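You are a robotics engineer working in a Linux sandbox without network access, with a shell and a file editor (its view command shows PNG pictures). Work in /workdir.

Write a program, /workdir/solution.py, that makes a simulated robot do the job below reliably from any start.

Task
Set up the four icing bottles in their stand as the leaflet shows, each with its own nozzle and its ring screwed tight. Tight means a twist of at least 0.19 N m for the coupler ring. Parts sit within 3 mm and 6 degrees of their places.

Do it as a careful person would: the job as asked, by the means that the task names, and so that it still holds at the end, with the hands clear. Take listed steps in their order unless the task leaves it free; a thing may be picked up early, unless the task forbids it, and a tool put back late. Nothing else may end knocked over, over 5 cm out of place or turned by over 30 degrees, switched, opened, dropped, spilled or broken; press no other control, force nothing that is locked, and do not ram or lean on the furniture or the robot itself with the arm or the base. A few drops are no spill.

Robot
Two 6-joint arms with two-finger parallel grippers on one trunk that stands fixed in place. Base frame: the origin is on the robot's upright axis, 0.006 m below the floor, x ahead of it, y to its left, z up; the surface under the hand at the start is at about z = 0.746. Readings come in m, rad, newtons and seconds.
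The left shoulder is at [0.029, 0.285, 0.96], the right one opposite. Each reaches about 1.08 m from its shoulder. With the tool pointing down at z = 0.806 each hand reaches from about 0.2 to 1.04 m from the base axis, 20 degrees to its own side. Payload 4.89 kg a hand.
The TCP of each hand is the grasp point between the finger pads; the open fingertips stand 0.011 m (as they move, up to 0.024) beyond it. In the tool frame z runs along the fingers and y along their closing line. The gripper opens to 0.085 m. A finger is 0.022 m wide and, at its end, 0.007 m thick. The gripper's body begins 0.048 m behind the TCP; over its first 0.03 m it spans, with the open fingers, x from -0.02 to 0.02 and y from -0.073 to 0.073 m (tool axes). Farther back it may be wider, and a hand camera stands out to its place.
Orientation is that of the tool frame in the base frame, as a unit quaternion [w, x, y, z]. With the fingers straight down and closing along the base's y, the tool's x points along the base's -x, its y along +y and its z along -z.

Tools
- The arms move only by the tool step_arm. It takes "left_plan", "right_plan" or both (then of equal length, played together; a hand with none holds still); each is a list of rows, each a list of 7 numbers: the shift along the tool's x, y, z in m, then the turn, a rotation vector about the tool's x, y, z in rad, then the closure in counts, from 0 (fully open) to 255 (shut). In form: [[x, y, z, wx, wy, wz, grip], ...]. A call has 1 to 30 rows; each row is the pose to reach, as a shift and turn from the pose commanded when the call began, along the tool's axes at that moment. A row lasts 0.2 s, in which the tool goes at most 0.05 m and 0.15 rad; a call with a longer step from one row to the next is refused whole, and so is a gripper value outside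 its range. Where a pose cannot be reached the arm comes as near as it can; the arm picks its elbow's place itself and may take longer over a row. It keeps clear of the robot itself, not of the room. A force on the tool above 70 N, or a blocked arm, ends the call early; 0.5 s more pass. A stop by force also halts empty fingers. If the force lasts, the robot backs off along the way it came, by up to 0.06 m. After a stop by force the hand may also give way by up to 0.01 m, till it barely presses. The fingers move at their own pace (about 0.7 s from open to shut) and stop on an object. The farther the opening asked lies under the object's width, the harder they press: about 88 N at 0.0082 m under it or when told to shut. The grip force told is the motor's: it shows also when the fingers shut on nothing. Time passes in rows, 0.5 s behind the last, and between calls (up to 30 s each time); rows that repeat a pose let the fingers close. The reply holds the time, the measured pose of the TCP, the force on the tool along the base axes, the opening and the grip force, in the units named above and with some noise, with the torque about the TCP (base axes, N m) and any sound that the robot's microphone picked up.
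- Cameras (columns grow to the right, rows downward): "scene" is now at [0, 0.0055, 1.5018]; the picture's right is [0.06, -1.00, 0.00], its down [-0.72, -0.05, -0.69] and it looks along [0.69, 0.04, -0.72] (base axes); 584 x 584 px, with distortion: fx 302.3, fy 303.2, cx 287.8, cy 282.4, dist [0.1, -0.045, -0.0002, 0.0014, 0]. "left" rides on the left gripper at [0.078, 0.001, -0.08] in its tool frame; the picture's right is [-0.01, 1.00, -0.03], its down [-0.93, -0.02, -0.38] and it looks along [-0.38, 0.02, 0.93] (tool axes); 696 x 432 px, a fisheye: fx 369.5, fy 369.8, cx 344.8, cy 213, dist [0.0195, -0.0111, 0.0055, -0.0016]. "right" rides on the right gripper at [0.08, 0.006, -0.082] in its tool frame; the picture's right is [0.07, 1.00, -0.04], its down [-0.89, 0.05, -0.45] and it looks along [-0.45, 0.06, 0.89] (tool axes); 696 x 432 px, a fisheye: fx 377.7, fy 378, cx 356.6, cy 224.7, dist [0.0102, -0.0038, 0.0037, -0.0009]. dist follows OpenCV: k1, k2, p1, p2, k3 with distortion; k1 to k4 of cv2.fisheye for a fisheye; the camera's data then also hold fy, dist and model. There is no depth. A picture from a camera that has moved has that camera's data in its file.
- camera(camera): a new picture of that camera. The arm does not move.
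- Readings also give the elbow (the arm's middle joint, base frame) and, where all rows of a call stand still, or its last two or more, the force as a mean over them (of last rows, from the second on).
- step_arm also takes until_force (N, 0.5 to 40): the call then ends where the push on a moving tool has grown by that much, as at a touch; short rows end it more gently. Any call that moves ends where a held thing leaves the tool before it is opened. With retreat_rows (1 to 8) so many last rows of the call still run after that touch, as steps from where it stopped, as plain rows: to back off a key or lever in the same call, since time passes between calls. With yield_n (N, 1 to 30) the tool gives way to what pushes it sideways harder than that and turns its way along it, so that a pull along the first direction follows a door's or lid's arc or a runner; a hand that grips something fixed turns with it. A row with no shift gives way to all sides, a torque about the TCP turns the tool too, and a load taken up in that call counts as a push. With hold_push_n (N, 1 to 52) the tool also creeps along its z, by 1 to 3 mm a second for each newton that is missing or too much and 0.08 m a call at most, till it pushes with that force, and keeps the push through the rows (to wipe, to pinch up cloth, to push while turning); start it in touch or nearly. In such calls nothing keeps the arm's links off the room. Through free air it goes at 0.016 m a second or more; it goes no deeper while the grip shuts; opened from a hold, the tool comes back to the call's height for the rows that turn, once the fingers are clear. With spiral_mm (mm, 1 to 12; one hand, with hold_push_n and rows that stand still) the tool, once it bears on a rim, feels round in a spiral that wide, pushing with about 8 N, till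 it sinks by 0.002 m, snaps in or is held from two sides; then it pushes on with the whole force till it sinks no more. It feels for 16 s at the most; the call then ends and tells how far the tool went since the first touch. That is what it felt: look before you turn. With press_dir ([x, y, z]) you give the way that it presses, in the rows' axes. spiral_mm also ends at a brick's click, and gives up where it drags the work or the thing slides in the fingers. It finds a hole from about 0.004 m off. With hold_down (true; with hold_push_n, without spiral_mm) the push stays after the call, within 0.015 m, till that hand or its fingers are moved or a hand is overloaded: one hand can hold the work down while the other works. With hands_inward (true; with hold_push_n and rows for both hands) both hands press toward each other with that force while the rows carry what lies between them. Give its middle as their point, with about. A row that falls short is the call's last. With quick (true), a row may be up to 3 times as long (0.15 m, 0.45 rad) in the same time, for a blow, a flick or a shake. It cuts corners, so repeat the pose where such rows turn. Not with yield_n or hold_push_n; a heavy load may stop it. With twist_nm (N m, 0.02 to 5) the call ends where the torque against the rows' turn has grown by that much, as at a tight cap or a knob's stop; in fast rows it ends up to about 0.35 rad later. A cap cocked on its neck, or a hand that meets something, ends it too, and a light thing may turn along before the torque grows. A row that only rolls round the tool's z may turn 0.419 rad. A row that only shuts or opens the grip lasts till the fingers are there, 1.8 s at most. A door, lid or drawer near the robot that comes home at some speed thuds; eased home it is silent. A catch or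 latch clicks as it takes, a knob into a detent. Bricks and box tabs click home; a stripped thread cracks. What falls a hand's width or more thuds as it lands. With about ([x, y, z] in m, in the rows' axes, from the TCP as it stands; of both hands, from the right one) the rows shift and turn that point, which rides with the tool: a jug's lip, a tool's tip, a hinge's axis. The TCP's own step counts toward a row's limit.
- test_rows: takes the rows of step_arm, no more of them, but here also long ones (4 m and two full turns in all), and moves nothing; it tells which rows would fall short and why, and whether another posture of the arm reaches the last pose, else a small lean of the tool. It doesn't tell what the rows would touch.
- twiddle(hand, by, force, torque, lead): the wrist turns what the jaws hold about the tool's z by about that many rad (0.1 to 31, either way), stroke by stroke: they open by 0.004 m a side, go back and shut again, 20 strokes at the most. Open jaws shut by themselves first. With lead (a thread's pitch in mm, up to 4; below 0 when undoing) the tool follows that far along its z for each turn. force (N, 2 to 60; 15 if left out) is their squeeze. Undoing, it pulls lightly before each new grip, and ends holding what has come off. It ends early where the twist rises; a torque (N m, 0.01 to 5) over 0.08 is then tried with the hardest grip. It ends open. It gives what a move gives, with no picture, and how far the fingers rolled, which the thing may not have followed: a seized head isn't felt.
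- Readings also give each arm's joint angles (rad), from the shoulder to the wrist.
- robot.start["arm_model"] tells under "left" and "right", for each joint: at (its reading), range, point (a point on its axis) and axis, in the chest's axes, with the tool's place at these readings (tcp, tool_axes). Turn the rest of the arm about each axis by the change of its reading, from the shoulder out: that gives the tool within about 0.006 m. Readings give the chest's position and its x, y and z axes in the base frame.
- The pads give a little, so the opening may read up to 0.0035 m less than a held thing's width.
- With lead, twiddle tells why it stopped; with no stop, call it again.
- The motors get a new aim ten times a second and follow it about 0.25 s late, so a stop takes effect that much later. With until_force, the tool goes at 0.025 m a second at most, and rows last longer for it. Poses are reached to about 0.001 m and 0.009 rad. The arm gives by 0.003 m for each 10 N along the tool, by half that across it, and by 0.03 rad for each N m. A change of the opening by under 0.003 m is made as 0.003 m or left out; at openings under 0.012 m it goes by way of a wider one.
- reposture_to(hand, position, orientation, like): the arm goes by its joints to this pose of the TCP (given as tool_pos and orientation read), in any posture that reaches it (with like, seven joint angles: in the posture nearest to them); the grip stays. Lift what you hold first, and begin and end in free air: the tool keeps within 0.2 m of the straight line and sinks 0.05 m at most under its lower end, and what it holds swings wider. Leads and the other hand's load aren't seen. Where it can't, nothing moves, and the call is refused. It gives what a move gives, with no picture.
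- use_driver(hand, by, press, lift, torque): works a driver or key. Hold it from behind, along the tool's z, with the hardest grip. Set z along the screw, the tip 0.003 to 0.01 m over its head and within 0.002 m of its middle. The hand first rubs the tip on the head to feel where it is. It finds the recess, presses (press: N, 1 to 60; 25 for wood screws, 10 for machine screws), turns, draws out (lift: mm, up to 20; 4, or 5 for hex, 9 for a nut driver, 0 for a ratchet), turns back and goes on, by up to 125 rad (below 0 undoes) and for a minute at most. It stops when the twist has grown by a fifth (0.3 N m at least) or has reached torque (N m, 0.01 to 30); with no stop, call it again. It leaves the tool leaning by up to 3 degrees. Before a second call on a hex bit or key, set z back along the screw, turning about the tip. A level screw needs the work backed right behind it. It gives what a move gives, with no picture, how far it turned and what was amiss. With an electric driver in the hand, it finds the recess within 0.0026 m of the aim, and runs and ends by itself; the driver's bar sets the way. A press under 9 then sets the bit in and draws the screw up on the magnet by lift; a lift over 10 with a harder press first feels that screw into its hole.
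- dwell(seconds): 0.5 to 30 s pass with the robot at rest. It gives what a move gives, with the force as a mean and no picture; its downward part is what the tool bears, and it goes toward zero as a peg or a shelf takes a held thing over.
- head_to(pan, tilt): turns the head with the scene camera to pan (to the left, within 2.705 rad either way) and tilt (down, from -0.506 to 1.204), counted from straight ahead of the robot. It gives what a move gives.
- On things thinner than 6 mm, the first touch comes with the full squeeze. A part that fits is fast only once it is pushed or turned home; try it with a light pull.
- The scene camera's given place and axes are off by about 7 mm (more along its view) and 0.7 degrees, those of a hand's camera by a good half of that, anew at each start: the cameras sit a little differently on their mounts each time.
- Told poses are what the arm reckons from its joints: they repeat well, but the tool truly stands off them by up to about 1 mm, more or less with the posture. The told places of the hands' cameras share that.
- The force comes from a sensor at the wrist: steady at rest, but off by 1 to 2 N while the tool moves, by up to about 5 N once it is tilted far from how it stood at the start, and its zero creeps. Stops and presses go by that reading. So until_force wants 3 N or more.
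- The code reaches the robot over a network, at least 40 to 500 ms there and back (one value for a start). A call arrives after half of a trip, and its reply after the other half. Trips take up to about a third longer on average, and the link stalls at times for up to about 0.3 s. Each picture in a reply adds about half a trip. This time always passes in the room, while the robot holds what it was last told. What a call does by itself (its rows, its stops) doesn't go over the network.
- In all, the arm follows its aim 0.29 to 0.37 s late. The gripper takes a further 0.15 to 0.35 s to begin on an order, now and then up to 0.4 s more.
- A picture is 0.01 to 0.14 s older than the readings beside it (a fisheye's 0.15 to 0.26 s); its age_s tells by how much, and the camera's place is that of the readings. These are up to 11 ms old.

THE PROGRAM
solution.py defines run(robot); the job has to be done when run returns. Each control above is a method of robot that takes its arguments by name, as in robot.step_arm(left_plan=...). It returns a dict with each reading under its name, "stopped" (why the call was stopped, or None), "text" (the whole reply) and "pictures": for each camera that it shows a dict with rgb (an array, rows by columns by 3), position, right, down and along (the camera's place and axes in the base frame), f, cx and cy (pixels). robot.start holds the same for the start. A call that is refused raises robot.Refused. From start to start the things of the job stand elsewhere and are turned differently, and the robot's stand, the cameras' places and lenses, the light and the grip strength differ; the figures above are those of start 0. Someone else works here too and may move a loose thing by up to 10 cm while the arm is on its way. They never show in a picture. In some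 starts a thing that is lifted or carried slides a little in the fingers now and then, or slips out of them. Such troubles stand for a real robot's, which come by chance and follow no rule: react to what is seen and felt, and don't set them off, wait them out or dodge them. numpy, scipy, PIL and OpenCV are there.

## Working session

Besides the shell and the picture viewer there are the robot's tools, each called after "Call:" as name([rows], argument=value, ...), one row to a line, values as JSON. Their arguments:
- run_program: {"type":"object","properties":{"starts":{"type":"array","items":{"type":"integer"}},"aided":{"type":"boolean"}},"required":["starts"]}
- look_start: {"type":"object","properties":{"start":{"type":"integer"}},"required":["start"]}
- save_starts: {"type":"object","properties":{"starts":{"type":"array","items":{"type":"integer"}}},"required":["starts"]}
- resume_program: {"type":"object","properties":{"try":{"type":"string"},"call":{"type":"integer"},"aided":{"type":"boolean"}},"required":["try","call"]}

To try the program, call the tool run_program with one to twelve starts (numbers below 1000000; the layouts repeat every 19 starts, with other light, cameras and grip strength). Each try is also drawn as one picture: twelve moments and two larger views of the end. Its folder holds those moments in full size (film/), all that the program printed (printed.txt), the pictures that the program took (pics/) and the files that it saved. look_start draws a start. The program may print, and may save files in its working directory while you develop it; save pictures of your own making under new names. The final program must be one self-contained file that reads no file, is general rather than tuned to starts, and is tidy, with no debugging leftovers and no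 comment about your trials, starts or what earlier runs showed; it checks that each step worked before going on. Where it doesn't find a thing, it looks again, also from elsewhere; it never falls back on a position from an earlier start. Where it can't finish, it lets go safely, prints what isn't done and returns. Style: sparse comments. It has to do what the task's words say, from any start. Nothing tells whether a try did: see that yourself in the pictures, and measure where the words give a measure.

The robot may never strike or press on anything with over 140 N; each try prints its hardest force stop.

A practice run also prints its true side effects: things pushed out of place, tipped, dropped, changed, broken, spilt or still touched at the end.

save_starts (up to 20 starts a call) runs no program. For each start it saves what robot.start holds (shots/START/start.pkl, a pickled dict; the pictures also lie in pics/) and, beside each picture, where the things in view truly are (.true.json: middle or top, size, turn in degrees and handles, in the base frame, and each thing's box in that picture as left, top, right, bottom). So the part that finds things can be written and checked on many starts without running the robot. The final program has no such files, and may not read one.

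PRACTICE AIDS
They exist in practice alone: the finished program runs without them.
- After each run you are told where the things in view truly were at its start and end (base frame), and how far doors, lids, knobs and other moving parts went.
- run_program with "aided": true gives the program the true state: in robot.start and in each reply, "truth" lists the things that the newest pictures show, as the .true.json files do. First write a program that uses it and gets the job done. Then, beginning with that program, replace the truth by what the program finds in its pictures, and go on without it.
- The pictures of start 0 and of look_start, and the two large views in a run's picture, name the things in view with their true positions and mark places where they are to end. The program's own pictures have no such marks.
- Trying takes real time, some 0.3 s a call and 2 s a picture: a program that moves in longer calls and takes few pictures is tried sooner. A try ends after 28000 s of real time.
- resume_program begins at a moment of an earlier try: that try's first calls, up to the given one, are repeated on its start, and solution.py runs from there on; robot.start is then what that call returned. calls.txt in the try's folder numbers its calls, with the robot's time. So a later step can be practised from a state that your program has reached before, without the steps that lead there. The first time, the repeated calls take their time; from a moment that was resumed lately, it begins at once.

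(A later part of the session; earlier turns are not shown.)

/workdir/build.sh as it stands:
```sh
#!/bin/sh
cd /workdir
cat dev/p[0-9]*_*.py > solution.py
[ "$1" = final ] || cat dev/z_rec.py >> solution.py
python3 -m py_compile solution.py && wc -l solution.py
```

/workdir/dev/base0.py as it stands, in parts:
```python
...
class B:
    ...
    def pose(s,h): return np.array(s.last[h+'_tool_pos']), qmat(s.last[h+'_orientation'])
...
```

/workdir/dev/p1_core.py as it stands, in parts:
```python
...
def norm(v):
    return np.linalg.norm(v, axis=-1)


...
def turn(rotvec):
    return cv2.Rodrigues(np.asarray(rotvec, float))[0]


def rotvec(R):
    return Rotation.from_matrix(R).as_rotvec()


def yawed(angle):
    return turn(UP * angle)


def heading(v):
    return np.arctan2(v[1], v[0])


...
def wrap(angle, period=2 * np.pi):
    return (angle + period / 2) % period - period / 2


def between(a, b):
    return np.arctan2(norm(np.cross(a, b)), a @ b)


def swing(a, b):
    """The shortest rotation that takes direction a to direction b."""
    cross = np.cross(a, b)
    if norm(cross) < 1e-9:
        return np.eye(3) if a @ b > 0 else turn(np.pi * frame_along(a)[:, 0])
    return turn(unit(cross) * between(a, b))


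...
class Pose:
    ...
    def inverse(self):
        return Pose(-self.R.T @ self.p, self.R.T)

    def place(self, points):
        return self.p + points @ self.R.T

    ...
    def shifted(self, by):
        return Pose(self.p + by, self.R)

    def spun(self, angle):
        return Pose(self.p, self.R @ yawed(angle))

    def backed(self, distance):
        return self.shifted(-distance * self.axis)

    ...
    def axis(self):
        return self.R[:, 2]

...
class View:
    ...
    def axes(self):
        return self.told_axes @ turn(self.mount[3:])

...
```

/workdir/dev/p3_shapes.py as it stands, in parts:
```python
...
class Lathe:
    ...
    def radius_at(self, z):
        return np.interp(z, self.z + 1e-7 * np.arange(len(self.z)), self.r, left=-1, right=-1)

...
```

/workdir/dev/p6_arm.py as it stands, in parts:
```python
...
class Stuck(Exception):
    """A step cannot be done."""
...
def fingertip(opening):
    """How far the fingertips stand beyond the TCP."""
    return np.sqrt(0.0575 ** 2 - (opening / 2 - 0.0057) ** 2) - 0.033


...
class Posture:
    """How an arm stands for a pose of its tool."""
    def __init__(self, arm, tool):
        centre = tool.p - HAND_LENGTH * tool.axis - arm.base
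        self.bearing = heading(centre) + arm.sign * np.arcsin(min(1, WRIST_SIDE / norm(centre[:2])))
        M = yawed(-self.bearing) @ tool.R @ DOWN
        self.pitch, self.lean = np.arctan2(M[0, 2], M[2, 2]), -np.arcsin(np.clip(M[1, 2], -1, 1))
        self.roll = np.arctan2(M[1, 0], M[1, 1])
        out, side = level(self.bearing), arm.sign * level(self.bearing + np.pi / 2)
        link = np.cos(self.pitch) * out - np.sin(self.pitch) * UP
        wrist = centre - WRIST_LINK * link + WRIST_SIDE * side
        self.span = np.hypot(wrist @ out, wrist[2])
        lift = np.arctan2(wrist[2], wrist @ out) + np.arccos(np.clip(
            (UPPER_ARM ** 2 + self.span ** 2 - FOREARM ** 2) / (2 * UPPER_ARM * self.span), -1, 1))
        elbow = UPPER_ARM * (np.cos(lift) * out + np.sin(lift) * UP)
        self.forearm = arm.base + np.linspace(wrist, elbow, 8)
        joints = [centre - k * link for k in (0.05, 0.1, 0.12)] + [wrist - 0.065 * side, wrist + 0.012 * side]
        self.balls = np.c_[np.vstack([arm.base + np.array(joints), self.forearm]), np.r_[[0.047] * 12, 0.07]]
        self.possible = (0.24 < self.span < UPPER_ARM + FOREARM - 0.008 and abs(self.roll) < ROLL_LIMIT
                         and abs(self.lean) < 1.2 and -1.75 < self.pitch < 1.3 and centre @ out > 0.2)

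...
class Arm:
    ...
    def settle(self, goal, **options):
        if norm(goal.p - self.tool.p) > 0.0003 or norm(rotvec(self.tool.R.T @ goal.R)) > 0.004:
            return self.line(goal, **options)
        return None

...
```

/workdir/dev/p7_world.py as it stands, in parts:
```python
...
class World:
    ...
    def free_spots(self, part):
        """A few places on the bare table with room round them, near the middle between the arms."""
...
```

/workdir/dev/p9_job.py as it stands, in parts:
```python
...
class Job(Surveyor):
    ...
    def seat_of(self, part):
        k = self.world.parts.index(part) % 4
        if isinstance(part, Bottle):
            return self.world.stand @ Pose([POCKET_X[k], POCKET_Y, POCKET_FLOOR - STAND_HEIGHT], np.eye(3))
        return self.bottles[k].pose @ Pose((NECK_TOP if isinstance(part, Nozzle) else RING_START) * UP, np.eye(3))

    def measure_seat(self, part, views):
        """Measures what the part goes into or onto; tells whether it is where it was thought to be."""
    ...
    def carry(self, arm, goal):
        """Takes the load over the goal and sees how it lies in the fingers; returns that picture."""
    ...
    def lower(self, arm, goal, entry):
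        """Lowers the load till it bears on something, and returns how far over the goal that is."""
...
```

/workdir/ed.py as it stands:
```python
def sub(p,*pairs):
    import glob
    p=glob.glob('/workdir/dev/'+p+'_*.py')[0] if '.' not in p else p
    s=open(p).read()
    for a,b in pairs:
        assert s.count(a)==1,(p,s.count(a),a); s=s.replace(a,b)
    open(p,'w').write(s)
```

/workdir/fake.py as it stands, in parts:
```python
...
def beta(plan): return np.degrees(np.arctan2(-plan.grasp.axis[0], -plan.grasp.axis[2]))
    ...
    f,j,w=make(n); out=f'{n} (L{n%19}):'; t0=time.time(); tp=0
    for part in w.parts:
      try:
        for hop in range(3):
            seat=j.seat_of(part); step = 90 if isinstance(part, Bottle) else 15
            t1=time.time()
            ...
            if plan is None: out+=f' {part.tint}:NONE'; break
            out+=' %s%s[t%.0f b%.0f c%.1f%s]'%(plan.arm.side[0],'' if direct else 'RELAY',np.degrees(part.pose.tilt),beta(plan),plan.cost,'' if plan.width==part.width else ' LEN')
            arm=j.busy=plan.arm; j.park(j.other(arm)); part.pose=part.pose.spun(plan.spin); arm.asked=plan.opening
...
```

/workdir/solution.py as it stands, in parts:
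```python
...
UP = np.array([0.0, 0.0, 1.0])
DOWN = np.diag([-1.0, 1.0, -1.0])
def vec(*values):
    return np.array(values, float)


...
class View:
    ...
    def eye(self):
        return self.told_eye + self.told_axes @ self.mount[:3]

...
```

View /workdir/v/a.png

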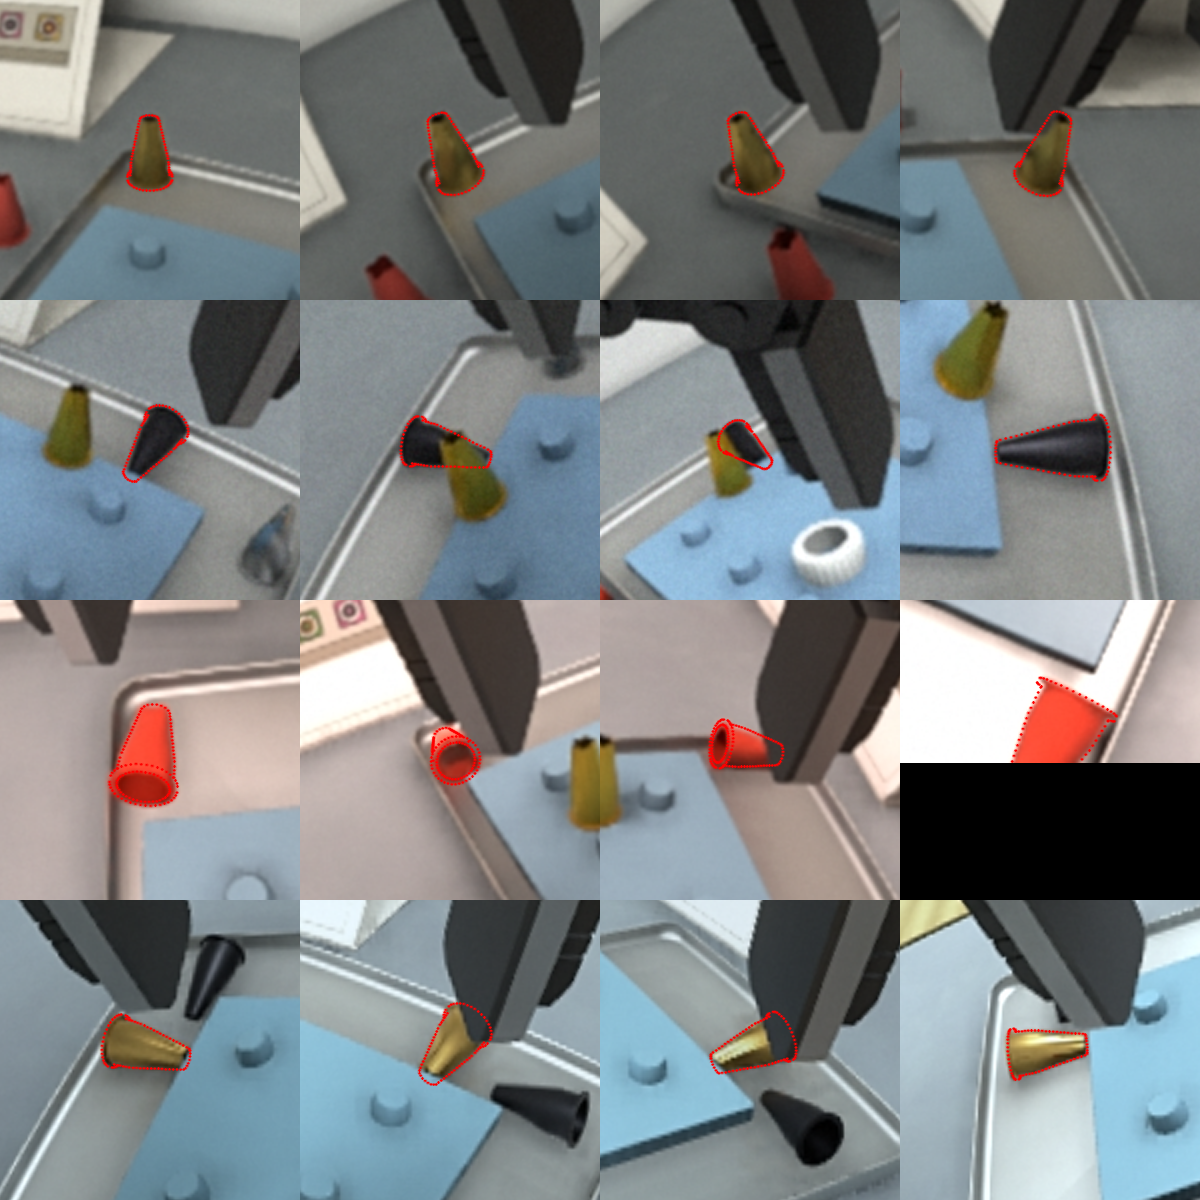

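```bash
cd /workdir && cat > dev/p8_plan.py <<'E'


# Choosing a hand and a grasp

HOVER = 0.05
Grasp = namedtuple("Grasp", "pose width cost lean")
Plan = namedtuple("Plan", "cost arm grasp width opening spin goal")


def grasps(part):
    """Poses of the tool in the part's axes. A level hand has no room at the stand, so its load goes in with a lean."""
    bottle = isinstance(part, Bottle)
    angles = (15, 30, 45, 60, 75, 90) + (() if bottle else (120, 135) if isinstance(part, Ring) else (82, 105))
    for degrees in (0, *angles, *np.negative(angles)):
        slant, side = np.radians(abs(degrees)), np.sign(degrees)
        R = turn([0, side * slant, 0]) @ DOWN
        lean = side * np.radians(78 - abs(degrees)) if isinstance(part, Nozzle) and 78 < abs(degrees) <= 90 else 0
        holds = [(0.072 - 0.011 * min(slant, 1), 0.012, 0)] if bottle else \
            [(0.01, 0.0055, 0), (0.014, 0.0055, 1), (0.0177, 0.0055, 2)] + [(0.01, 0.0035, 1.5)] * (slant > 1)
        for height, depth, cost in holds:
            # On a low part the pads' lowest corner stays 7 mm under the place where they touch.
            if not bottle and degrees == 0:
                depth = 0.007
            margin = 0.011 if bottle or degrees == 0 else (0.007 - depth * abs(np.cos(slant))) / np.sin(slant)
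            width = 2 * part.shape.radius_at(height - 0.005) if isinstance(part, Nozzle) else part.width
            touch = vec(side * (margin - 0.011), 0, fingertip(width) - depth)
            yield Grasp(Pose(height * UP - R @ touch, R), width, cost + 4 * abs(lean), lean)
    if isinstance(part, Nozzle):
        for side in (1, -1):
            R, length = turn([side * np.pi / 2, 0, 0]), part.shape.height
            yield Grasp(Pose(length / 2 * UP - R[:, 2] * (fingertip(length) - 0.001), R), length, 4, 0)


def awkwardness(arm, tools):
    costs = np.full(len(tools), np.inf)
    for i, tool in enumerate(tools):
        posture = tool.axis[2] < 0.05 and Posture(arm, tool)
        if posture and posture.possible:
            costs[i] = (np.pi - tool.tilt) ** 2 + posture.strain
    return costs


def passage_costs(world, arm, part, tools, width, opening, rise):
    """How awkward it is to reach each pose with open fingers, close them and lift by rise; inf where it won't do."""
    costs = awkwardness(arm, tools)
    checks = [(width, 0, 0), (opening, 0, 0), (opening, 0.004, 0), (opening, 0.012, 0), (opening, 0.027, 0),
              (opening, HOVER, 0), (width, 0, rise / 2), (width, 0, rise)]
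    for span, back, up in checks:
        left = np.flatnonzero(np.isfinite(costs))
        if len(left):
            gaps = world.gaps(arm, [tools[i].backed(back).shifted(up * UP) for i in left], span, (part,), alone=True)
            costs[left] += np.where(gaps > 0.0003, 0.002 / (np.abs(gaps) + 0.001), np.inf)
    return costs


def leaning(part, goal, lean):
    return goal @ Pose(part.shape.radius * abs(lean) * UP, turn([0, lean, 0])) if goal.tilt < 0.1 else goal


def plan_move(world, part, goals, favoured):
    """The easiest way to take a part to one of these poses, or None."""
    spins = np.radians(np.arange(0, 360, 90 if isinstance(part, Bottle) else 10))
    lowest = np.cross(part.pose.axis, UP) @ part.pose.R
    if not isinstance(part, Bottle) and norm(lowest) > 0.01:
        spins = spins + heading(lowest)
    options, plans = [], []
    for grasp, arm in itertools.product(grasps(part), world.arms):
        picks = [part.pose.spun(spin) @ grasp.pose for spin in spins]
        places = [leaning(part, goal, grasp.lean) @ grasp.pose for goal in goals]
        extra = grasp.cost + 1.5 * (arm is not favoured)
        least = extra + awkwardness(arm, picks).min() + min((np.pi - tool.tilt) ** 2 for tool in places)
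        options += [(least + more, extra + more, grasp, arm, picks, places, slack) for slack, more in ((0.013, 0), (0.007, 1.2))]
    for least, extra, grasp, arm, picks, places, slack in sorted(options, key=lambda option: option[0]):
        if len(plans) == 10 or least >= min([np.inf] + [plan.cost for plan in plans]):
            break
        pick_costs = extra + passage_costs(world, arm, part, picks, grasp.width, grasp.width + slack, 0.03)
        if np.isinf(pick_costs.min()):
            continue
        for failed in part.failed_grasps:
            pick_costs += [3 * np.exp(-(np.abs(np.abs(failed.T @ tool.R) - np.eye(3)).max() / 0.4) ** 2) for tool in picks]
        place_costs = passage_costs(world, arm, part, places, grasp.width, grasp.width + 0.012, part.clearing)
        turning = norm(np.array([Posture(arm, tool).angles for tool in picks])[:, None]
                       - [Posture(arm, tool).angles for tool in places])
        costs = pick_costs[:, None] + place_costs + 0.1 * turning
        i, j = np.unravel_index(costs.argmin(), costs.shape)
        if np.isfinite(costs[i, j]):
            plans.append(Plan(costs[i, j], arm, grasp.pose, grasp.width, grasp.width + slack, spins[i],
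                              leaning(part, goals[j], grasp.lean)))
    return min(plans, key=lambda plan: plan.cost, default=None)


def landings(world, part, tilts):
    """Poses in which the part may be set down on the bare table."""
    turns = [yawed(a) @ turn([0, np.radians(tilt), 0]) for tilt in tilts for a in np.radians(np.arange(0, 360, 30))]
    found = [Pose(spot - (part.shape.surface @ R[2]).min() * UP, R) for spot in world.free_spots(part) for R in turns]
    if not found:
        raise Stuck(f"there is no room for {part}")
    return found


def plan_relay(world, part, favoured):
    """A move to the bare table, upright if it can be, for a part that cannot go straight to its place."""
    return (plan_move(world, part, landings(world, part, (0,)), favoured)
            or plan_move(world, part, landings(world, part, (part.lying,)), favoured))


def plan_landing(world, arm):
    goals = landings(world, arm.load, (0, arm.load.lying))
    costs = passage_costs(world, arm, arm.load, [goal @ arm.held.inverse() for goal in goals],
                          arm.opening, arm.opening + 0.012, arm.load.clearing)
    if not np.isfinite(costs).any():
        raise Stuck(f"there is no room for {arm.load}")
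    return goals[(costs + [goal.tilt for goal in goals]).argmin()]


def plan_turning(world, ring, favoured):
    """The easiest way to take a seated ring from straight above."""
    grasp, width, *_ = next(grasps(ring))
    spins, plans = np.radians(np.arange(0, 360, 15)), []
    for arm in world.arms:
        tools = [ring.pose.spun(spin) @ grasp for spin in spins]
        costs = passage_costs(world, arm, ring, tools, width, width + 0.013, HOVER + 0.02) + (arm is not favoured)
        costs += [0.2 * norm(rotvec(arm.tool.R.T @ tool.R)) for tool in tools]
        plans.append(Plan(costs.min(), arm, grasp, width, width + 0.013, spins[costs.argmin()], None))
    best = min(plans, key=lambda plan: plan.cost)
    return best if np.isfinite(best.cost) else None
E
python3 - <<'E'
from ed import sub
sub('p6',("(0.05, 0.1, 0.12)","(0.04, 0.08, 0.11)"))
sub('p8',("[(0.01, 0.0035, 1.5)] * (slant > 1)","[(0.01, 0.0035, 1.5)] * int(slant > 1)"))
sub('fake.py',("'' if plan.width==part.width else ' LEN'","' z%.0f'%(1e3*plan.grasp.place(vec(0,0,.024))[2]) if abs(beta(plan))<50 else ' d%.1f'%(1e3*abs(plan.grasp.place(vec(0,0,.0243))[0]))"),
("    for part in w.parts:\n      try:\n","    for part in w.parts:\n      if isinstance(part,Bottle): part.pose=j.seat_of(part); part.seated=True; continue\n      try:\n"))
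E
export OMP_NUM_THREADS=1; (timeout 570 python3 fake.py 0 > v/f0.txt 2>&1 & timeout 570 python3 fake.py 1 > v/f1.txt 2>&1; wait); cat v/f0.txt v/f1.txt | sed 's/b-0 //g; s/t0 //g; s/ z3//g'
```

```text
2 (L2): r[t108 b-90 c9.1 d5.6] r[t86 b-75 c5.2 d6.7] r[t87 b-75 c5.2 d6.7] r[b-15 c3.6 z6] r[c2.8 z2]Tr1.2 r[c2.7 z2]Tr1.2 r[t33 b30 c2.9 z8]Tr1.3 r[c2.7 z2]Tr1.2 motion 175s cpu 31 plan 27
38 (L0): l[b15 c3.6 z6] l[c3.3] l[b-15 c3.3 z6] r[b15 c5.1 z6] r[c2.7 z2]Tr1.2 r[c2.9 z2]Tr1.2 r[c2.9 z2]Tr1.2 r[b-15 c3.0 z5]Tr1.3 motion 148s cpu 35 plan 32
41 (L3): l[b15 c3.7 z6] r[t102 b90 c9.4 d5.6] r[t103 b-90 c6.7 d5.6] r[t99 b-90 c6.3 d5.6] r[c2.7 z2]Tr1.2 r[c2.8 z2]Tr1.2 r[c2.9 z2]Tr1.3 r[c4.0 z6]Tr1.3 motion 177s cpu 29 plan 24
44 (L6): r[c4.8] r[c3.3] r[b-15 c3.8 z6] r[c3.2] r[c2.8 z2]Tr1.2 r[t17 b15 c3.8 z5]Tr1.3 r[c2.7 z2]Tr1.2 r[b15 c2.7 z5]Tr1.3 motion 151s cpu 34 plan 30
46 (L8): l[b-15 c3.4 z6] r[t85 b-75 c6.6 d6.7] r[c3.3] r[c3.3] r[c2.7 z2]Tr1.2 r[c2.8 z2]Tr1.2 r[c2.8 z2]Tr1.2 r[c2.8 z2]Tr1.2 motion 164s cpu 34 plan 30
48 (L10): l[b-30 c3.9 z9] l[b-30 c4.1 z9] r[t86 b-75 c6.9 d6.7] r[b-15 c3.5 z6] r[c2.9 z2]Tr1.2 r[c2.8 z2]Tr1.2 r[c2.7 z2]Tr1.2 r[b-15 c3.1 z5]Tl2.2 motion 164s cpu 28 plan 25
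50 (L12): r[b-15 c5.9 z10] r[c3.2] r[c3.3] r[c3.3] r[c2.9 z2]Tr1.2 r[b15 c3.0 z5]Tr1.3 r[c2.9 z2]Tr1.2 r[t10 b15 c4.2 z9]Tr1.3 motion 150s cpu 33 plan 30
Traceback (most recent call last):
  File "/workdir/fake.py", line 48, in <module>
    j.go(arm,tool.backed(HOVER)); arm.line(tool); arm.grip(plan.width); arm.load,arm.held=part,plan.grasp.inverse()
    ~~~~^^^^^^^^^^^^^^^^^^^^^^^^
  File "<string>", line 36, in go
  File "<string>", line 161, in follow
  File "<string>", line 96, in call
  File "/workdir/fake.py", line 14, in step_arm
    assert norm(r[:3]-prev[:3])<=0.05 and norm(rotvec(turn(prev[3:6]).T@turn(r[3:6])))<=0.15,(r,prev)
           ^^^^^^^^^^^^^^^^^^^^^^^^^^^^^^^^^^^^^^^^^^^^^^^^^^^^^^^^^^^^^^^^^^^^^^^^^^^^^^^^^
AssertionError: (array([  0.0013,  -0.0333,  -0.0063,   0.1012,   0.1621,   0.2463, 149.9741]), array([  0.0007,  -0.0171,  -0.0032,   0.0502,   0.082 ,   0.1286, 149.9741]))
4 (L4): r[t91 b-90 c7.7 d5.6] r[b-15 c3.3 z6] r[b-15 c2.6 z6] r[b-15 c3.4 z6] r[c2.8 z2]Tr1.2 r[c2.7 z2]Tr1.2 r[t27 b15 c2.4 z5]Tl2.3 l[c2.7 z2]Tl1.2 motion 163s cpu 30 plan 27
39 (L1): r[b-15 c4.8 z6] r[b-30 c6.1 z16] r[c3.3] r[b-15 c3.4 z6] r[t26 b-15 c2.7 z5]Tr1.2 r[c2.7 z2]Tr1.2 r[c2.7 z2]Tr1.2 r[c2.7 z2]Tr1.2 motion 146s cpu 31 plan 27
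43 (L5): l[c3.3] l[c3.3] l[c3.3] l[c3.3] l[c2.8 z2]Tl1.2 l[c2.7 z2]Tl1.2 l[t17 c2.9 z2]Tl1.2 l[c2.7 z2]Tl1.2 motion 150s cpu 36 plan 32
45 (L7): l[c3.2] l[b-30 c4.1 z9] l[t103 b-90 c6.8 d5.6] l[b-30 c4.0 z9] l[c2.7 z2]Tl1.2 l[c2.8 z2]Tl1.2 l[c3.0 z2]Tl1.3 l[t30 b-30 c3.1 z8]Tl1.4 motion 163s cpu 32 plan 27
47 (L9): r[b15 c5.4 z6] r[c3.3] r[t102 b90 c6.6 d5.6] r[t100 b75 c8.9 d4.7] r[c2.7 z2]Tr1.2 r[c2.7 z2]Tr1.2 r[b15 c4.4 z9]Tr1.3 r[c2.9 z2]Tr1.2 motion 154s cpu 33 plan 29
49 (L11): l[b-30 c4.0 z9] l[b15 c3.4 z6] r[t103 b-90 c9.0 d5.6] r[t101 b-90 c6.3 d5.6] r[c2.8 z2]Tr1.2 r[c2.8 z2]Tr1.2 r[c2.9 z2]Tr1.3 r[t22 b-15 c2.6 z5]Tr1.3 motion 170s cpu 32 plan 27
51 (L13): r[t107 b-90 c8.2 d5.6] r[c3.3] r[c3.3] rRELAY[t100 b-105 c5.5 d2.2] r[t102 b-90 c6.5 d5.6] r[c3.0 z2]Tr1.2 r[c2.8 z2]Tr1.2 r[c2.9 z2]Tr1.2 r[c3.0 z2]Tr1.2 motion 171s cpu 35 plan 31
53 (L15): r[b-30 c5.8 z9] r[b-15 c4.0 z10] r[t103 b-90 c6.6 d5.6] r[b-15 c4.5 z14] r[b-15 c2.1 z5]Tl2.2 l[c2.9 z2]Tl1.2 l[b-15 c2.9 z5]Tl1.3 l[b-15 c3.0 z5]Tl1.3 motion 154s cpu 33 plan 29
55 (L17): l[b-30 c4.1 z9] r[t103 b-90 c8.0 d5.6] r[b-15 c4.0 z6] r[c3.2] r[c2.8 z2]Tr1.2 r[t19 b-15 c2.6 z5]Tr1.3 r[c2.7 z2]Tr1.2 r[t30 b30 c2.7 z8]Tr1.3 motion 163s cpu 32 plan 28
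```

```bash
cd /workdir && python3 - <<'E'
from ed import sub
sub('p7',("(norm(spin[1:]) + spin[0]) * 0.045 / 0.135)","(np.hypot(spin[1] + spin[3], spin[2]) + spin[0]) * 0.045 / 0.14)"))
sub('p9',("""            if not blocked:
                arm.settle(tool, until_force=5)
""","""            arm.settle(arm.tool.backed(0.0025) if blocked else tool, until_force=5)
"""),
("""        now = arm.tool @ arm.held
        R = swing(now.axis, goal.axis) if between(now.axis, goal.axis) > 0.03 else np.eye(3)
        if isinstance(arm.load, Bottle) and goal.tilt < 0.1:
            R = yawed(wrap(goal.yaw - heading(R @ arm.tool.R[:, 1]), np.pi / 2)) @ R
        return Pose(goal.p, R @ now.R) @ arm.held.inverse()
""","""        now = arm.tool @ arm.held
        askew = rotvec(swing(now.axis, goal.axis))
        for share in (1, 0.7, 0.4, 0):
            R = turn(askew * share * (norm(askew) > 0.03))
            if isinstance(arm.load, Bottle) and goal.tilt < 0.1:
                R = yawed(wrap(goal.yaw - heading(R @ arm.tool.R[:, 1]), np.pi / 2)) @ R
            tool = Pose(goal.p, R @ now.R) @ arm.held.inverse()
            if (1 - share) * norm(askew) < 0.12 and self.world.gaps(arm, [tool], arm.opening, (arm.load,))[0] > -0.004:
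                return tool
        raise Stuck(f"{arm.load} lies badly in the fingers")
"""),
("""        part = arm.load
        if not self.measure_seat(part, [self.carry(arm, goal)]):
""","""        part = arm.load
        offset = self.seat_of(part).inverse() @ goal
        if not self.measure_seat(part, [self.carry(arm, goal)]):
"""),
("Pose(self.seat_of(part).p, goal.R))])","self.seat_of(part) @ offset)])"),
("self.lower(arm, self.seat_of(part), part.entry)","self.lower(arm, self.seat_of(part) @ offset, part.entry)"))
E
./build.sh
```

```text
1749 solution.py
```

Call:
run_program(starts=[0,2,3,13], aided=true)

```text
start 0: the program ran to its end; ended at 1108 s after 281 calls; force stops 0; side effects: none; picture: runs/011_start0/film.png
truly, at the start (base frame, m): bottle stand middle [0.489, -0.035, 0.766], turned -175.0 degrees; blue icing bottle middle [0.58, 0.332, 0.81], turned -76.0 degrees; green icing bottle middle [0.538, 0.391, 0.81], turned -150.0 degrees; pink icing bottle middle [0.729, 0.389, 0.81], turned 75.0 degrees; yellow icing bottle middle [0.749, 0.272, 0.81], turned 98.0 degrees; round icing nozzle middle [0.538, -0.168, 0.767], turned -40.0 degrees; star icing nozzle middle [0.664, -0.17, 0.78], turned 157.0 degrees; petal icing nozzle middle [0.684, -0.246, 0.782], turned 176.0 degrees; drop icing nozzle middle [0.757, -0.36, 0.768], turned -145.0 degrees; coupler ring middle [0.513, -0.213, 0.768], turned -108.0 degrees; coupler ring middle [0.498, -0.349, 0.754], turned -82.0 degrees; coupler ring middle [0.603, -0.371, 0.758], turned -98.0 degrees; coupler ring middle [0.59, -0.301, 0.768], turned 13.0 degrees; nozzle pan middle [0.678, -0.276, 0.757], turned -79.0 degrees; bottle pan middle [0.663, 0.345,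 0.753], turned -82.0 degrees
truly, at the end (base frame, m): bottle stand middle [0.489, -0.035, 0.766], turned -176.0 degrees; blue icing bottle middle [0.595, -0.041, 0.818], turned -89.0 degrees; green icing bottle middle [0.525, -0.046, 0.818], turned -179.0 degrees; pink icing bottle middle [0.455, -0.051, 0.818], turned 1.0 degrees; yellow icing bottle middle [0.385, -0.056, 0.818], turned 91.0 degrees; round icing nozzle middle [0.595, -0.041, 0.889], turned -32.0 degrees; star icing nozzle middle [0.525, -0.046, 0.888], turned 159.0 degrees; petal icing nozzle middle [0.456, -0.051, 0.89], turned 169.0 degrees; drop icing nozzle middle [0.386, -0.056, 0.886], turned -114.0 degrees; coupler ring middle [0.595, -0.041, 0.864], turned -100.0 degrees; coupler ring middle [0.455, -0.051, 0.864], turned -47.0 degrees; coupler ring middle [0.385, -0.056, 0.864], turned -120.0 degrees; coupler ring middle [0.525, -0.046, 0.864], turned 39.0 degrees; sprinkles jar middle [0.562, -0.749, 0.78], turned -99.0 degrees; bottle pan middle [0.663, 0.345, 0.753], turned -82.0 degrees; candle box middle [0.532, -0.884, 0.758], turned -88.0 degrees
Not done: the ring of the blue bottle is not tight; the ring of the green bottle is not tight; the ring of the pink bottle is not tight; the ring of the yellow bottle is not tight.

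start 2: the program ran to its end; ended at 1112 s after 280 calls; force stops 0; side effects: none; picture: runs/011_start2/film.png
truly, at the start (base frame, m): bottle stand middle [0.575, -0.025, 0.755], turned -70.0 degrees; blue icing bottle middle [0.727, 0.238, 0.799], turned 169.0 degrees; green icing bottle middle [0.561, 0.213, 0.795], turned -118.0 degrees; pink icing bottle middle [0.883, 0.348, 0.799], turned -56.0 degrees; yellow icing bottle middle [0.846, 0.213, 0.799], turned 127.0 degrees; round icing nozzle middle [0.797, -0.429, 0.747], turned 142.0 degrees; star icing nozzle middle [0.639, -0.447, 0.753], turned 1.0 degrees; petal icing nozzle middle [0.722, -0.435, 0.753], turned -12.0 degrees; drop icing nozzle middle [0.796, -0.355, 0.757], turned 98.0 degrees; coupler ring middle [0.559, -0.457, 0.755], turned -169.0 degrees; coupler ring middle [0.54, -0.326, 0.757], turned 3.0 degrees; coupler ring middle [0.542, -0.261, 0.757], turned 82.0 degrees; coupler ring middle [0.474, -0.335, 0.743], turned -164.0 degrees; nozzle pan middle [0.687, -0.354, 0.747], turned -92.0 degrees
truly, at the end (base frame, m): bottle stand middle [0.575, -0.025, 0.755], turned -70.0 degrees; blue icing bottle middle [0.551, 0.078, 0.807], turned 107.0 degrees; green icing bottle middle [0.575, 0.012, 0.807], turned -163.0 degrees; pink icing bottle middle [0.6, -0.053, 0.807], turned -73.0 degrees; yellow icing bottle middle [0.624, -0.119, 0.807], turned 107.0 degrees; round icing nozzle middle [0.552, 0.078, 0.878], turned -149.0 degrees; star icing nozzle middle [0.576, 0.012, 0.877], turned 136.0 degrees; petal icing nozzle middle [0.6, -0.054, 0.879], turned -132.0 degrees; drop icing nozzle middle [0.624, -0.12, 0.875], turned 113.0 degrees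; coupler ring middle [0.6, -0.053, 0.853], turned -147.0 degrees; coupler ring middle [0.551, 0.078, 0.853], turned 46.0 degrees; coupler ring middle [0.575, 0.012, 0.853], turned 104.0 degrees; coupler ring middle [0.624, -0.119, 0.853], turned -149.0 degrees; sprinkles jar middle [0.534, -0.852, 0.77], turned -49.0 degrees; nozzle pan middle [0.687, -0.354, 0.747], turned -92.0 degrees
Not done: the ring of the blue bottle is not tight; the ring of the green bottle is not tight; the ring of the pink bottle is not tight; the ring of the yellow bottle is not tight.

start 3: the program ran to its end; ended at 663 s after 201 calls; force stops 0; side effects: none; picture: runs/011_start3/film.png
truly, at the start (base frame, m): bottle stand middle [0.5, 0.084, 0.768], turned 87.0 degrees; blue icing bottle middle [0.771, 0.482, 0.812], turned -177.0 degrees; green icing bottle middle [0.654, 0.508, 0.812], turned 67.0 degrees; pink icing bottle middle [0.667, 0.393, 0.812], turned 5.0 degrees; yellow icing bottle middle [0.833, 0.423, 0.812], turned 10.0 degrees; round icing nozzle middle [0.699, -0.127, 0.769], turned 46.0 degrees; star icing nozzle middle [0.799, -0.298, 0.761], turned 88.0 degrees; petal icing nozzle middle [0.781, -0.344, 0.761], turned -52.0 degrees; drop icing nozzle middle [0.811, -0.134, 0.758], turned -159.0 degrees; coupler ring middle [0.646, -0.281, 0.77], turned -27.0 degrees; coupler ring middle [0.556, -0.315, 0.76], turned 150.0 degrees; coupler ring middle [0.58, -0.206, 0.77], turned -102.0 degrees; coupler ring middle [0.485, -0.235, 0.756], turned 22.0 degrees; nozzle pan middle [0.687, -0.256, 0.76], turned -100.0 degrees; bottle pan middle [0.74, 0.416, 0.755], turned -94.0 degrees
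truly, at the end (base frame, m): bottle stand middle [0.499, 0.084, 0.768], turned 87.0 degrees; blue icing bottle middle [0.48, -0.021, 0.82], turned 87.0 degrees; green icing bottle middle [0.483, 0.05, 0.82], turned -93.0 degrees; pink icing bottle middle [0.488, 0.12, 0.82], turned -2.0 degrees; yellow icing bottle middle [0.492, 0.191, 0.82], turned -3.0 degrees; round icing nozzle middle [0.699, -0.127, 0.769], turned 46.0 degrees; star icing nozzle middle [0.799, -0.298, 0.761], turned 88.0 degrees; petal icing nozzle middle [0.781, -0.344, 0.761], turned -52.0 degrees; drop icing nozzle middle [0.811, -0.134, 0.758], turned -159.0 degrees; coupler ring middle [0.646, -0.281, 0.77], turned -27.0 degrees; coupler ring middle [0.556, -0.315, 0.76], turned 150.0 degrees; coupler ring middle [0.58, -0.206, 0.77], turned -102.0 degrees; coupler ring middle [0.485, -0.235, 0.756], turned 22.0 degrees; sprinkles jar middle [0.574, -0.668, 0.783], turned -89.0 degrees; candle box middle [0.428, -0.815, 0.769], turned -139.0 degrees; sugar pearl jar middle [0.53, -0.84, 0.783], turned -82.0 degrees
Trying again: neither hand can get at the silver nozzle.
Trying again: neither hand can get at the silver nozzle.
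Trying again: neither hand can get at the silver nozzle.
Trying again: neither hand can get at the silver nozzle.
Trying again: neither hand can get at the silver nozzle.
Trying again: neither hand can get at the silver nozzle.
Trying again: neither hand can get at the silver nozzle.
Trying again: neither hand can get at the silver nozzle.
Stopping: the silver nozzle could not be put in its place.
Not done: the silver nozzle is not in its place; the gold nozzle is not in its place; the black nozzle is not in its place; the red nozzle is not in its place; the ring of the blue bottle is not tight; the ring of the green bottle is not tight; the ring of the pink bottle is not tight; the ring of the yellow bottle is not tight.

start 13: the program ran to its end; ended at 1149 s after 331 calls; force stops 0; side effects: none; picture: runs/011_start13/film.png
truly, at the start (base frame, m): bottle stand middle [0.558, 0.072, 0.76], turned 2.0 degrees; blue icing bottle middle [0.685, 0.267, 0.804], turned -66.0 degrees; green icing bottle middle [0.616, 0.405, 0.804], turned -57.0 degrees; pink icing bottle middle [0.769, 0.358, 0.804], turned -113.0 degrees; yellow icing bottle middle [0.615, 0.269, 0.804], turned -56.0 degrees; round icing nozzle middle [0.783, -0.376, 0.752], turned 173.0 degrees; star icing nozzle middle [0.733, -0.236, 0.774], turned -116.0 degrees; petal icing nozzle middle [0.843, -0.335, 0.766], turned -74.0 degrees; drop icing nozzle middle [0.826, -0.191, 0.754], turned 94.0 degrees; coupler ring middle [0.619, -0.224, 0.762], turned 88.0 degrees; coupler ring middle [0.522, -0.334, 0.748], turned -43.0 degrees; coupler ring middle [0.567, -0.228, 0.762], turned 91.0 degrees; coupler ring middle [0.621, -0.392, 0.752], turned 172.0 degrees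; nozzle pan middle [0.713, -0.295, 0.752], turned -82.0 degrees; bottle pan middle [0.671, 0.352, 0.747], turned -89.0 degrees
truly, at the end (base frame, m): bottle stand middle [0.558, 0.072, 0.76], turned 2.0 degrees; blue icing bottle middle [0.453, 0.082, 0.812], turned -91.0 degrees; green icing bottle middle [0.523, 0.084, 0.812], turned -1.0 degrees; pink icing bottle middle [0.593, 0.087, 0.812], turned 179.0 degrees; yellow icing bottle middle [0.663, 0.089, 0.812], turned -92.0 degrees; round icing nozzle middle [0.453, 0.082, 0.883], turned -2.0 degrees; star icing nozzle middle [0.523, 0.084, 0.882], turned -86.0 degrees; petal icing nozzle middle [0.593, 0.087, 0.884], turned -43.0 degrees; drop icing nozzle middle [0.663, 0.089, 0.88], turned 132.0 degrees; coupler ring middle [0.523, 0.084, 0.859], turned 116.0 degrees; coupler ring middle [0.593, 0.087, 0.859], turned -10.0 degrees; coupler ring middle [0.453, 0.082, 0.859], turned 125.0 degrees; coupler ring middle [0.663, 0.089, 0.859], turned -167.0 degrees; bottle pan middle [0.671, 0.352, 0.747], turned -89.0 degrees; candle box middle [0.537, -0.901, 0.761], turned -70.0 degrees
Trying again: the pink bottle slipped out of the fingers.
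Not done: the ring of the blue bottle is not tight; the ring of the green bottle is not tight; the ring of the pink bottle is not tight; the ring of the yellow bottle is not tight.
```

```bash
cd /workdir; cat runs/011_start13/log.txt | cut -c1-200
```

```text
[12] calibrate right [0.5589 0.0727 0.7802] 2.280 [0.9826 1.     1.     1.     1.    ]
[30] survey 9 views; pan 0.88 
   the white ring [ 0.568  -0.228   0.7621] 0 
   the white ring [ 0.6199 -0.2243  0.7622] 0 
   the white ring [ 0.5227 -0.3346  0.748 ] 0 
   the white ring [ 0.6218 -0.392   0.7521] 0 
   the gold nozzle [ 0.733  -0.2352  0.7741] 0 
   the black nozzle [ 0.8436 -0.3334  0.7665] 0 
   the red nozzle [ 0.8262 -0.1904  0.7539] 101 
   the silver nozzle [ 0.7835 -0.376   0.7518] 106
[42] calibrate left [0.5589 0.072  0.7801] 2.444 [1. 1. 1. 1. 1.]
[54] survey 6 views; pan 0.00 
   the pink bottle [0.7699 0.358  0.8043] 0 
   the green bottle [0.616  0.4042 0.8039] 0 
   the yellow bottle [0.6153 0.2686 0.8044] 0 
   the blue bottle [0.6857 0.2666 0.8044] 0
[54] PLAN the blue bottle True left cost 0.9 beta -0 open 0.055 tilt 0
[56] confirm [-0.4083 -0.1029 -0.0166] 0.284 0.882
[58] descended [ 0.1126  0.1088 -0.0864] None [ 0.2 -0.3  0.6]
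[60] gripped 0.042 14.1 [0.3 0.2 0.7]
[63] in hand [-0.3963 -0.3205  0.4942] 0.426 0.829
[63] stand [-0.036   0.5     0.1127] [0.8198]
[66] lowered [-0.023  -0.417   0.1971] [ 0.4 -0.1 -1.4]
[69] stand [-0.0346 -0.1739  0.162 ] [0.9946]
[69] seated? 0.855
[69] sits [-0.4482 -0.5104 -0.0476] 0.049
[69] PLAN the green bottle True left cost 1.1 beta 15 open 0.055 tilt 0
[71] confirm [0.157  0.3469 0.0191] 0.144 0.905
[73] descended [-0.3098 -0.2756 -0.3294] None [ 0.4 -0.7  0.2]
[75] gripped 0.042 13.9 [ 0.  -1.2  1. ]
[79] in hand [-0.5921  0.3045 -0.5047] 0.315 0.728
[79] stand [ 0.1129 -0.2333 -0.075 ] [1.]
[82] lowered [-0.0498 -0.2821 -0.0262] [ 1.1 -0.3 -1.9]
[85] stand [-0.0487  0.0421  0.0464] [0.9198]
[85] seated? 0.820
[85] sits [-2.1 -1.  -0.1] 0.767
[85] PLAN the pink bottle True left cost 0.9 beta -0 open 0.055 tilt 0
[87] confirm [-0.0612 -0.2044 -0.0112] 0.252 0.864
[89] descended [-0.1584 -0.5906 -0.375 ] None [-0.6 -0.3  0.8]
[91] gripped 0.042 13.5 [0.9 0.  0.8]
[92] PRINT Trying again: the pink bottle slipped out of the fingers.
[101] survey 4 views; pan 0.00 
   the pink bottle [0.7694 0.3564 0.8044] 0
[101] PLAN the pink bottle True left cost 0.9 beta -0 open 0.055 tilt 0
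[103] confirm [ 0.3646  0.0131 -0.0108] 0.196 0.899
[105] descended [ 0.1205 -0.0743 -0.4337] None [ 0.1 -0.1  0.6]
[107] gripped 0.042 14.4 [ 0.5 -0.1  0.6]
[110] in hand [-0.8916 -0.4173  0.1737] 0.327 0.827
[110] stand [-0.2409 -0.4829 -0.0407] [1.]
[113] lowered [ 0.8602 -0.5892 -0.1753] [ 0.1  0.5 -2.2]
[116] stand [0.3341 0.0172 0.0199] [0.9889]
[116] seated? 0.836
[116] sits [-0.916   0.6384 -0.0086] 0.482
[116] PLAN the yellow bottle True left cost 0.7 beta -0 open 0.055 tilt 0
[118] confirm [ 0.3589  0.1391 -0.0058] 0.339 0.876
[120] descended [-0.0752 -0.2777  0.4873] None [0.5 0.3 0.2]
[122] gripped 0.042 13.9 [ 0.1 -0.6  0.1]
[125] in hand [-0.5889 -0.2078  1.0785] 0.120 0.766
[125] stand [-0.2134 -0.5442 -0.0248] [0.98]
[128] lowered [ 0.4373  0.6215 -0.1753] [ 0.3 -0.6 -1.6]
[131] stand [ 0.0736 -0.1413 -0.0186] [0.9818]
[131] seated? 0.882
[131] sits [-1.3  0.2 -0. ] 0.446
[131] PLAN the silver nozzle True right cost 8.3 beta -90 open 0.036 tilt 106
[134] confirm [-0.0893 -0.4679 -0.001 ] 0.568 0.717
[136] descended [-0.145  -0.0363  0.3343] None [-0.6 -0.4 -0.4]
[138] gripped 0.022 16.8 [-0.3 -0.7 -1.1]
[142] in hand [-2.8  0.3  0.8] 7.866 0.712
[142] neck [-0.5  1.6  0.1] 0.624
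[145] lowered [-0.2  0.1 12.8] [-0.7 -3.3 -2.1]
[146] feel None [0.4402 0.068  0.8911] , tilt: [0.005, 0.894]
[149] neck [-0.2028 -0.0452  0.0119] 0.701
[149] seated? 0.881
[149] sits [0.3324 0.1138 0.049 ] 5.271
[157] inspect [ 0.5  0.1 -4.4] 1.564 0.797
[157] neck [ 0.2347  0.0676 -0.0104] 0.813
[157] sits [-0.1031 -0.4221  0.5669] 0.000
[157] PLAN the gold nozzle True right cost 3.2 beta -0 open 0.036 tilt 0
[159] confirm [ 0.4897  0.1235 -0.005 ] 0.067 0.842
[161] descended [-0.0529 -0.0704 -0.523 ] None [-0.1 -0.1  0. ]
[163] gripped 0.022 20.8 [ 0.2 -0.3  0.2]
[166] in hand [-0.0077  0.6793 -0.0949] 1.639 0.581
[166] neck [-0.3913  0.922   0.0029] 0.800
[169] lowered [ 0.2984  0.3923 -0.1954] [0.3 0.  0.6]
[172] neck [-0.1321  0.1027  0.0013] 0.844
[172] seated? 0.895
[172] sits [ 0.0794 -0.2631  0.0052] 0.460
[172] PLAN the black nozzle True right cost 3.1 beta -0 open 0.036 tilt 0
[174] confirm [ 0.0927 -0.8293 -0.0096] 0.097 0.789
[176] descended [-0.4932 -0.354   0.2737] None [-0.1  0.3 -0.1]
[178] gripped 0.022 20.4 [-0.3  0.3  0. ]
[181] in hand [-1.9  0.3 -0.2] 4.480 0.758
[181] neck [0.2 2.5 0. ] 0.803
[184] lowered [ 0.4085  0.2932 -0.9435] [-0.3  0.2  0.8]
[187] neck [-0.2008 -0.5677  0.0006] 0.761
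[187] seated? 0.842
[187] sits [-0.1836  0.4836  0.0208] 4.118
[187] PLAN the red nozzle False right cost 4.4 beta -105 open 0.036 tilt 101
[189] confirm [ 0.1705 -0.2666 -0.0046] 0.600 0.800
[191] descended [-0.0091  0.0227 -0.7984] None [ 0.1 -0.6 -0.3]
[193] gripped 0.022 20.3 [-0.6 -1.1  0.3]
[196] in hand [ 1.   0.  -1.8] 2.362 0.789
[199] lowered [-0.5 -0.6  1.9] [-0.1  0.   0.2]
[208] inspect [-1.4  3.6 -0.4] 100.133 0.869
[208] PLAN the red nozzle True right cost 6.2 beta -90 open 0.036 tilt 100
[211] confirm [-0.0839  0.1728 -0.    ] 0.201 0.780
[213] descended [ 0.5567 -0.4966  0.3573] None [0.4 0.4 0.2]
[215] gripped 0.022 17.1 [-0.1  0.4  0.3]
[218] in hand [0.6588 0.4696 0.3014] 1.734 0.764
[218] neck [-0.5  2.6  0. ] 0.494
[221] lowered [-0.409  -0.431   0.2159] [-2.3 -4.2 -1.9]
[224] neck [-1.2018 -1.2552  0.0283] 0.623
[224] seated? 0.773
[224] sits [0.7689 0.407  0.0117] 4.213
[224] PLAN the white ring True right cost 2.8 beta -0 open 0.049 tilt 0
[226] confirm [0.2609 0.3839 0.0058] 0.043 0.978
[228] descended [-0.3074  0.1502  0.1507] None [-0.1 -0.1  0.4]
[230] gripped 0.036 20.7 [-0.2  0.   0.2]
[233] in hand [ 0.722   0.2912 -0.0155] 0.182 0.955
[233] neck [0.1727 0.4417 0.0022] 0.709
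[236] lowered [-0.2537  0.1548 -0.0029] [-0.7 -0.7  1.8]
[239] neck [-0.6462 -0.2411 -0.0026] 0.887
[239] seated? 0.937
[239] sits [0.5511 0.1882 0.0604] 0.440
[241] neck [ 0.4052 -0.2363 -0.0006] 0.865
[244] twiddle 17.977 None [0.4535 0.0822 0.8777] [ 0.   0.3 -0.7]
[245] twiddle 18.658 the twist at the wrist rose to the torque asked for [0.4528 0.0817 0.8772] [-0.1 -0.5  0. ]
[247] twist 0.140 [0.0002 0.0001 0.0416] 0.036 [0.1 0.  0.5]
[250] neck [-0.0025  0.395   0.0042] 0.796
[250] home? [ 0.1343 -0.053   0.4785] 0.855 0.875
[250] PLAN the white ring True right cost 2.9 beta -0 open 0.049 tilt 0
[252] confirm [-0.0122  0.2404 -0.0023] 0.007 1.000
[254] descended [0.211  0.1381 0.0495] None [-0.3  0.   0.2]
[256] gripped 0.036 17.2 [ 0.1 -0.4  0.2]
[259] in hand [-0.0824  0.1862  0.0531] 0.502 1.000
[259] neck [-0.1362 -0.1856 -0.0042] 0.802
[262] lowered [0.1939 0.2648 0.1285] [ 0.8 -0.3  0.4]
[265] neck [0.5512 0.279  0.0055] 0.852
[265] seated? 0.973
[265] sits [ 0.2217 -0.0552  0.0578] 0.648
[267] neck [-0.3607 -0.1366  0.0038] 0.873
[270] twiddle 18.326 None [0.5236 0.0842 0.8774] [0.5 0.4 0. ]
[271] twiddle 18.815 the twist at the wrist rose to the torque asked for [0.5233 0.0845 0.8777] [ 0.1 -0.5 -0.3]
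[273] twist 0.100 [-0.0014 -0.0017  0.0709] 0.036 [-0.1 -0.3 -0.4]
[276] neck [0.2174 0.2918 0.0074] 0.807
[276] home? [ 0.0299 -0.0563  0.9572] 0.746 0.923
[276] PLAN the white ring True right cost 2.8 beta -0 open 0.049 tilt 0
[278] confirm [-0.6386  0.8363 -0.001 ] 0.016 0.978
[280] descended [-0.3137 -0.118   0.4183] None [ 0.7 -0.5  0. ]
[282] gripped 0.036 17.4 [ 0.2 -0.5  0.4]
[285] in hand [0.5159 0.1288 0.0638] 0.929 0.910
[285] neck [-0.0792  0.2118  0.0008] 0.835
[288] lowered [ 0.4872 -0.1588  0.4994] [ 0.4 -0.4  0.3]
[291] neck [ 0.4997 -0.3068  0.0013] 0.691
[291] seated? 0.919
[291] sits [ 0.1574 -0.086   0.0348] 1.025
[293] neck [0.2246 0.0529 0.0011] 0.648
[296] twiddle 18.675 None [0.593  0.0872 0.878 ] [-0.1 -0.4  0.1]
[297] twiddle 18.832 the twist at the wrist rose to the torque asked for [0.593  0.0869 0.8779] [ 0.8 -0.8 -0.4]
[299] twist 0.090 [-0.0001  0.0031  0.0339] 0.035 [ 0.2 -1.4 -0.3]
[302] neck [-0.6615 -1.0104 -0.0022] 0.900
[302] home? [ 0.  -0.1  1.6] 0.748 0.879
[302] PLAN the white ring True right cost 2.8 beta -0 open 0.049 tilt 0
[305] confirm [-0.5547  0.2437 -0.0123] 0.022 0.880
[307] descended [-0.1788  0.1401  0.1053] None [ 0.7 -0.8 -0.4]
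[309] gripped 0.035 19.4 [-0.3 -0.3  2.9]
[312] in hand [ 0.1  0.4 -4.2] 0.367 0.864
[312] neck [ 2.3 -0.5  0. ] 0.756
[315] lowered [-0.5 -0.8  4.5] [-0.1 -0.6  0.7]
[316] feel None [0.666  0.087  0.8832] , tilt: [0.005, 0.894]
[319] neck [-0.9097 -0.3288 -0.0006] 0.632
[319] seated? 0.831
[319] sits [0.0327 0.8133 0.0213] 0.720
[321] neck [ 0.1957  0.0622 -0.0014] 0.667
[324] twiddle 17.104 None [0.6625 0.0894 0.8777] [ 0.7 -0.7  0. ]
[325] twiddle 19.146 the twist at the wrist rose to the torque asked for [0.6621 0.0894 0.8775] [0.1 0.  0.3]
[327] twist 0.060 [0.0006 0.002  0.0773] 0.036 [ 0.  -0.2 -0.1]
[330] neck [0.4346 0.7032 0.0029] 0.632
[330] home? [-0.088  -0.0187 -0.0324] 0.601 0.746
[331] PRINT Not done: the ring of the blue bottle is not tight; the ring of the green bottle is not tight; the ring of the pink bottle is not tight; the ring of the yellow bottle is not tight.
[331] cpu 128 wall 1289
```

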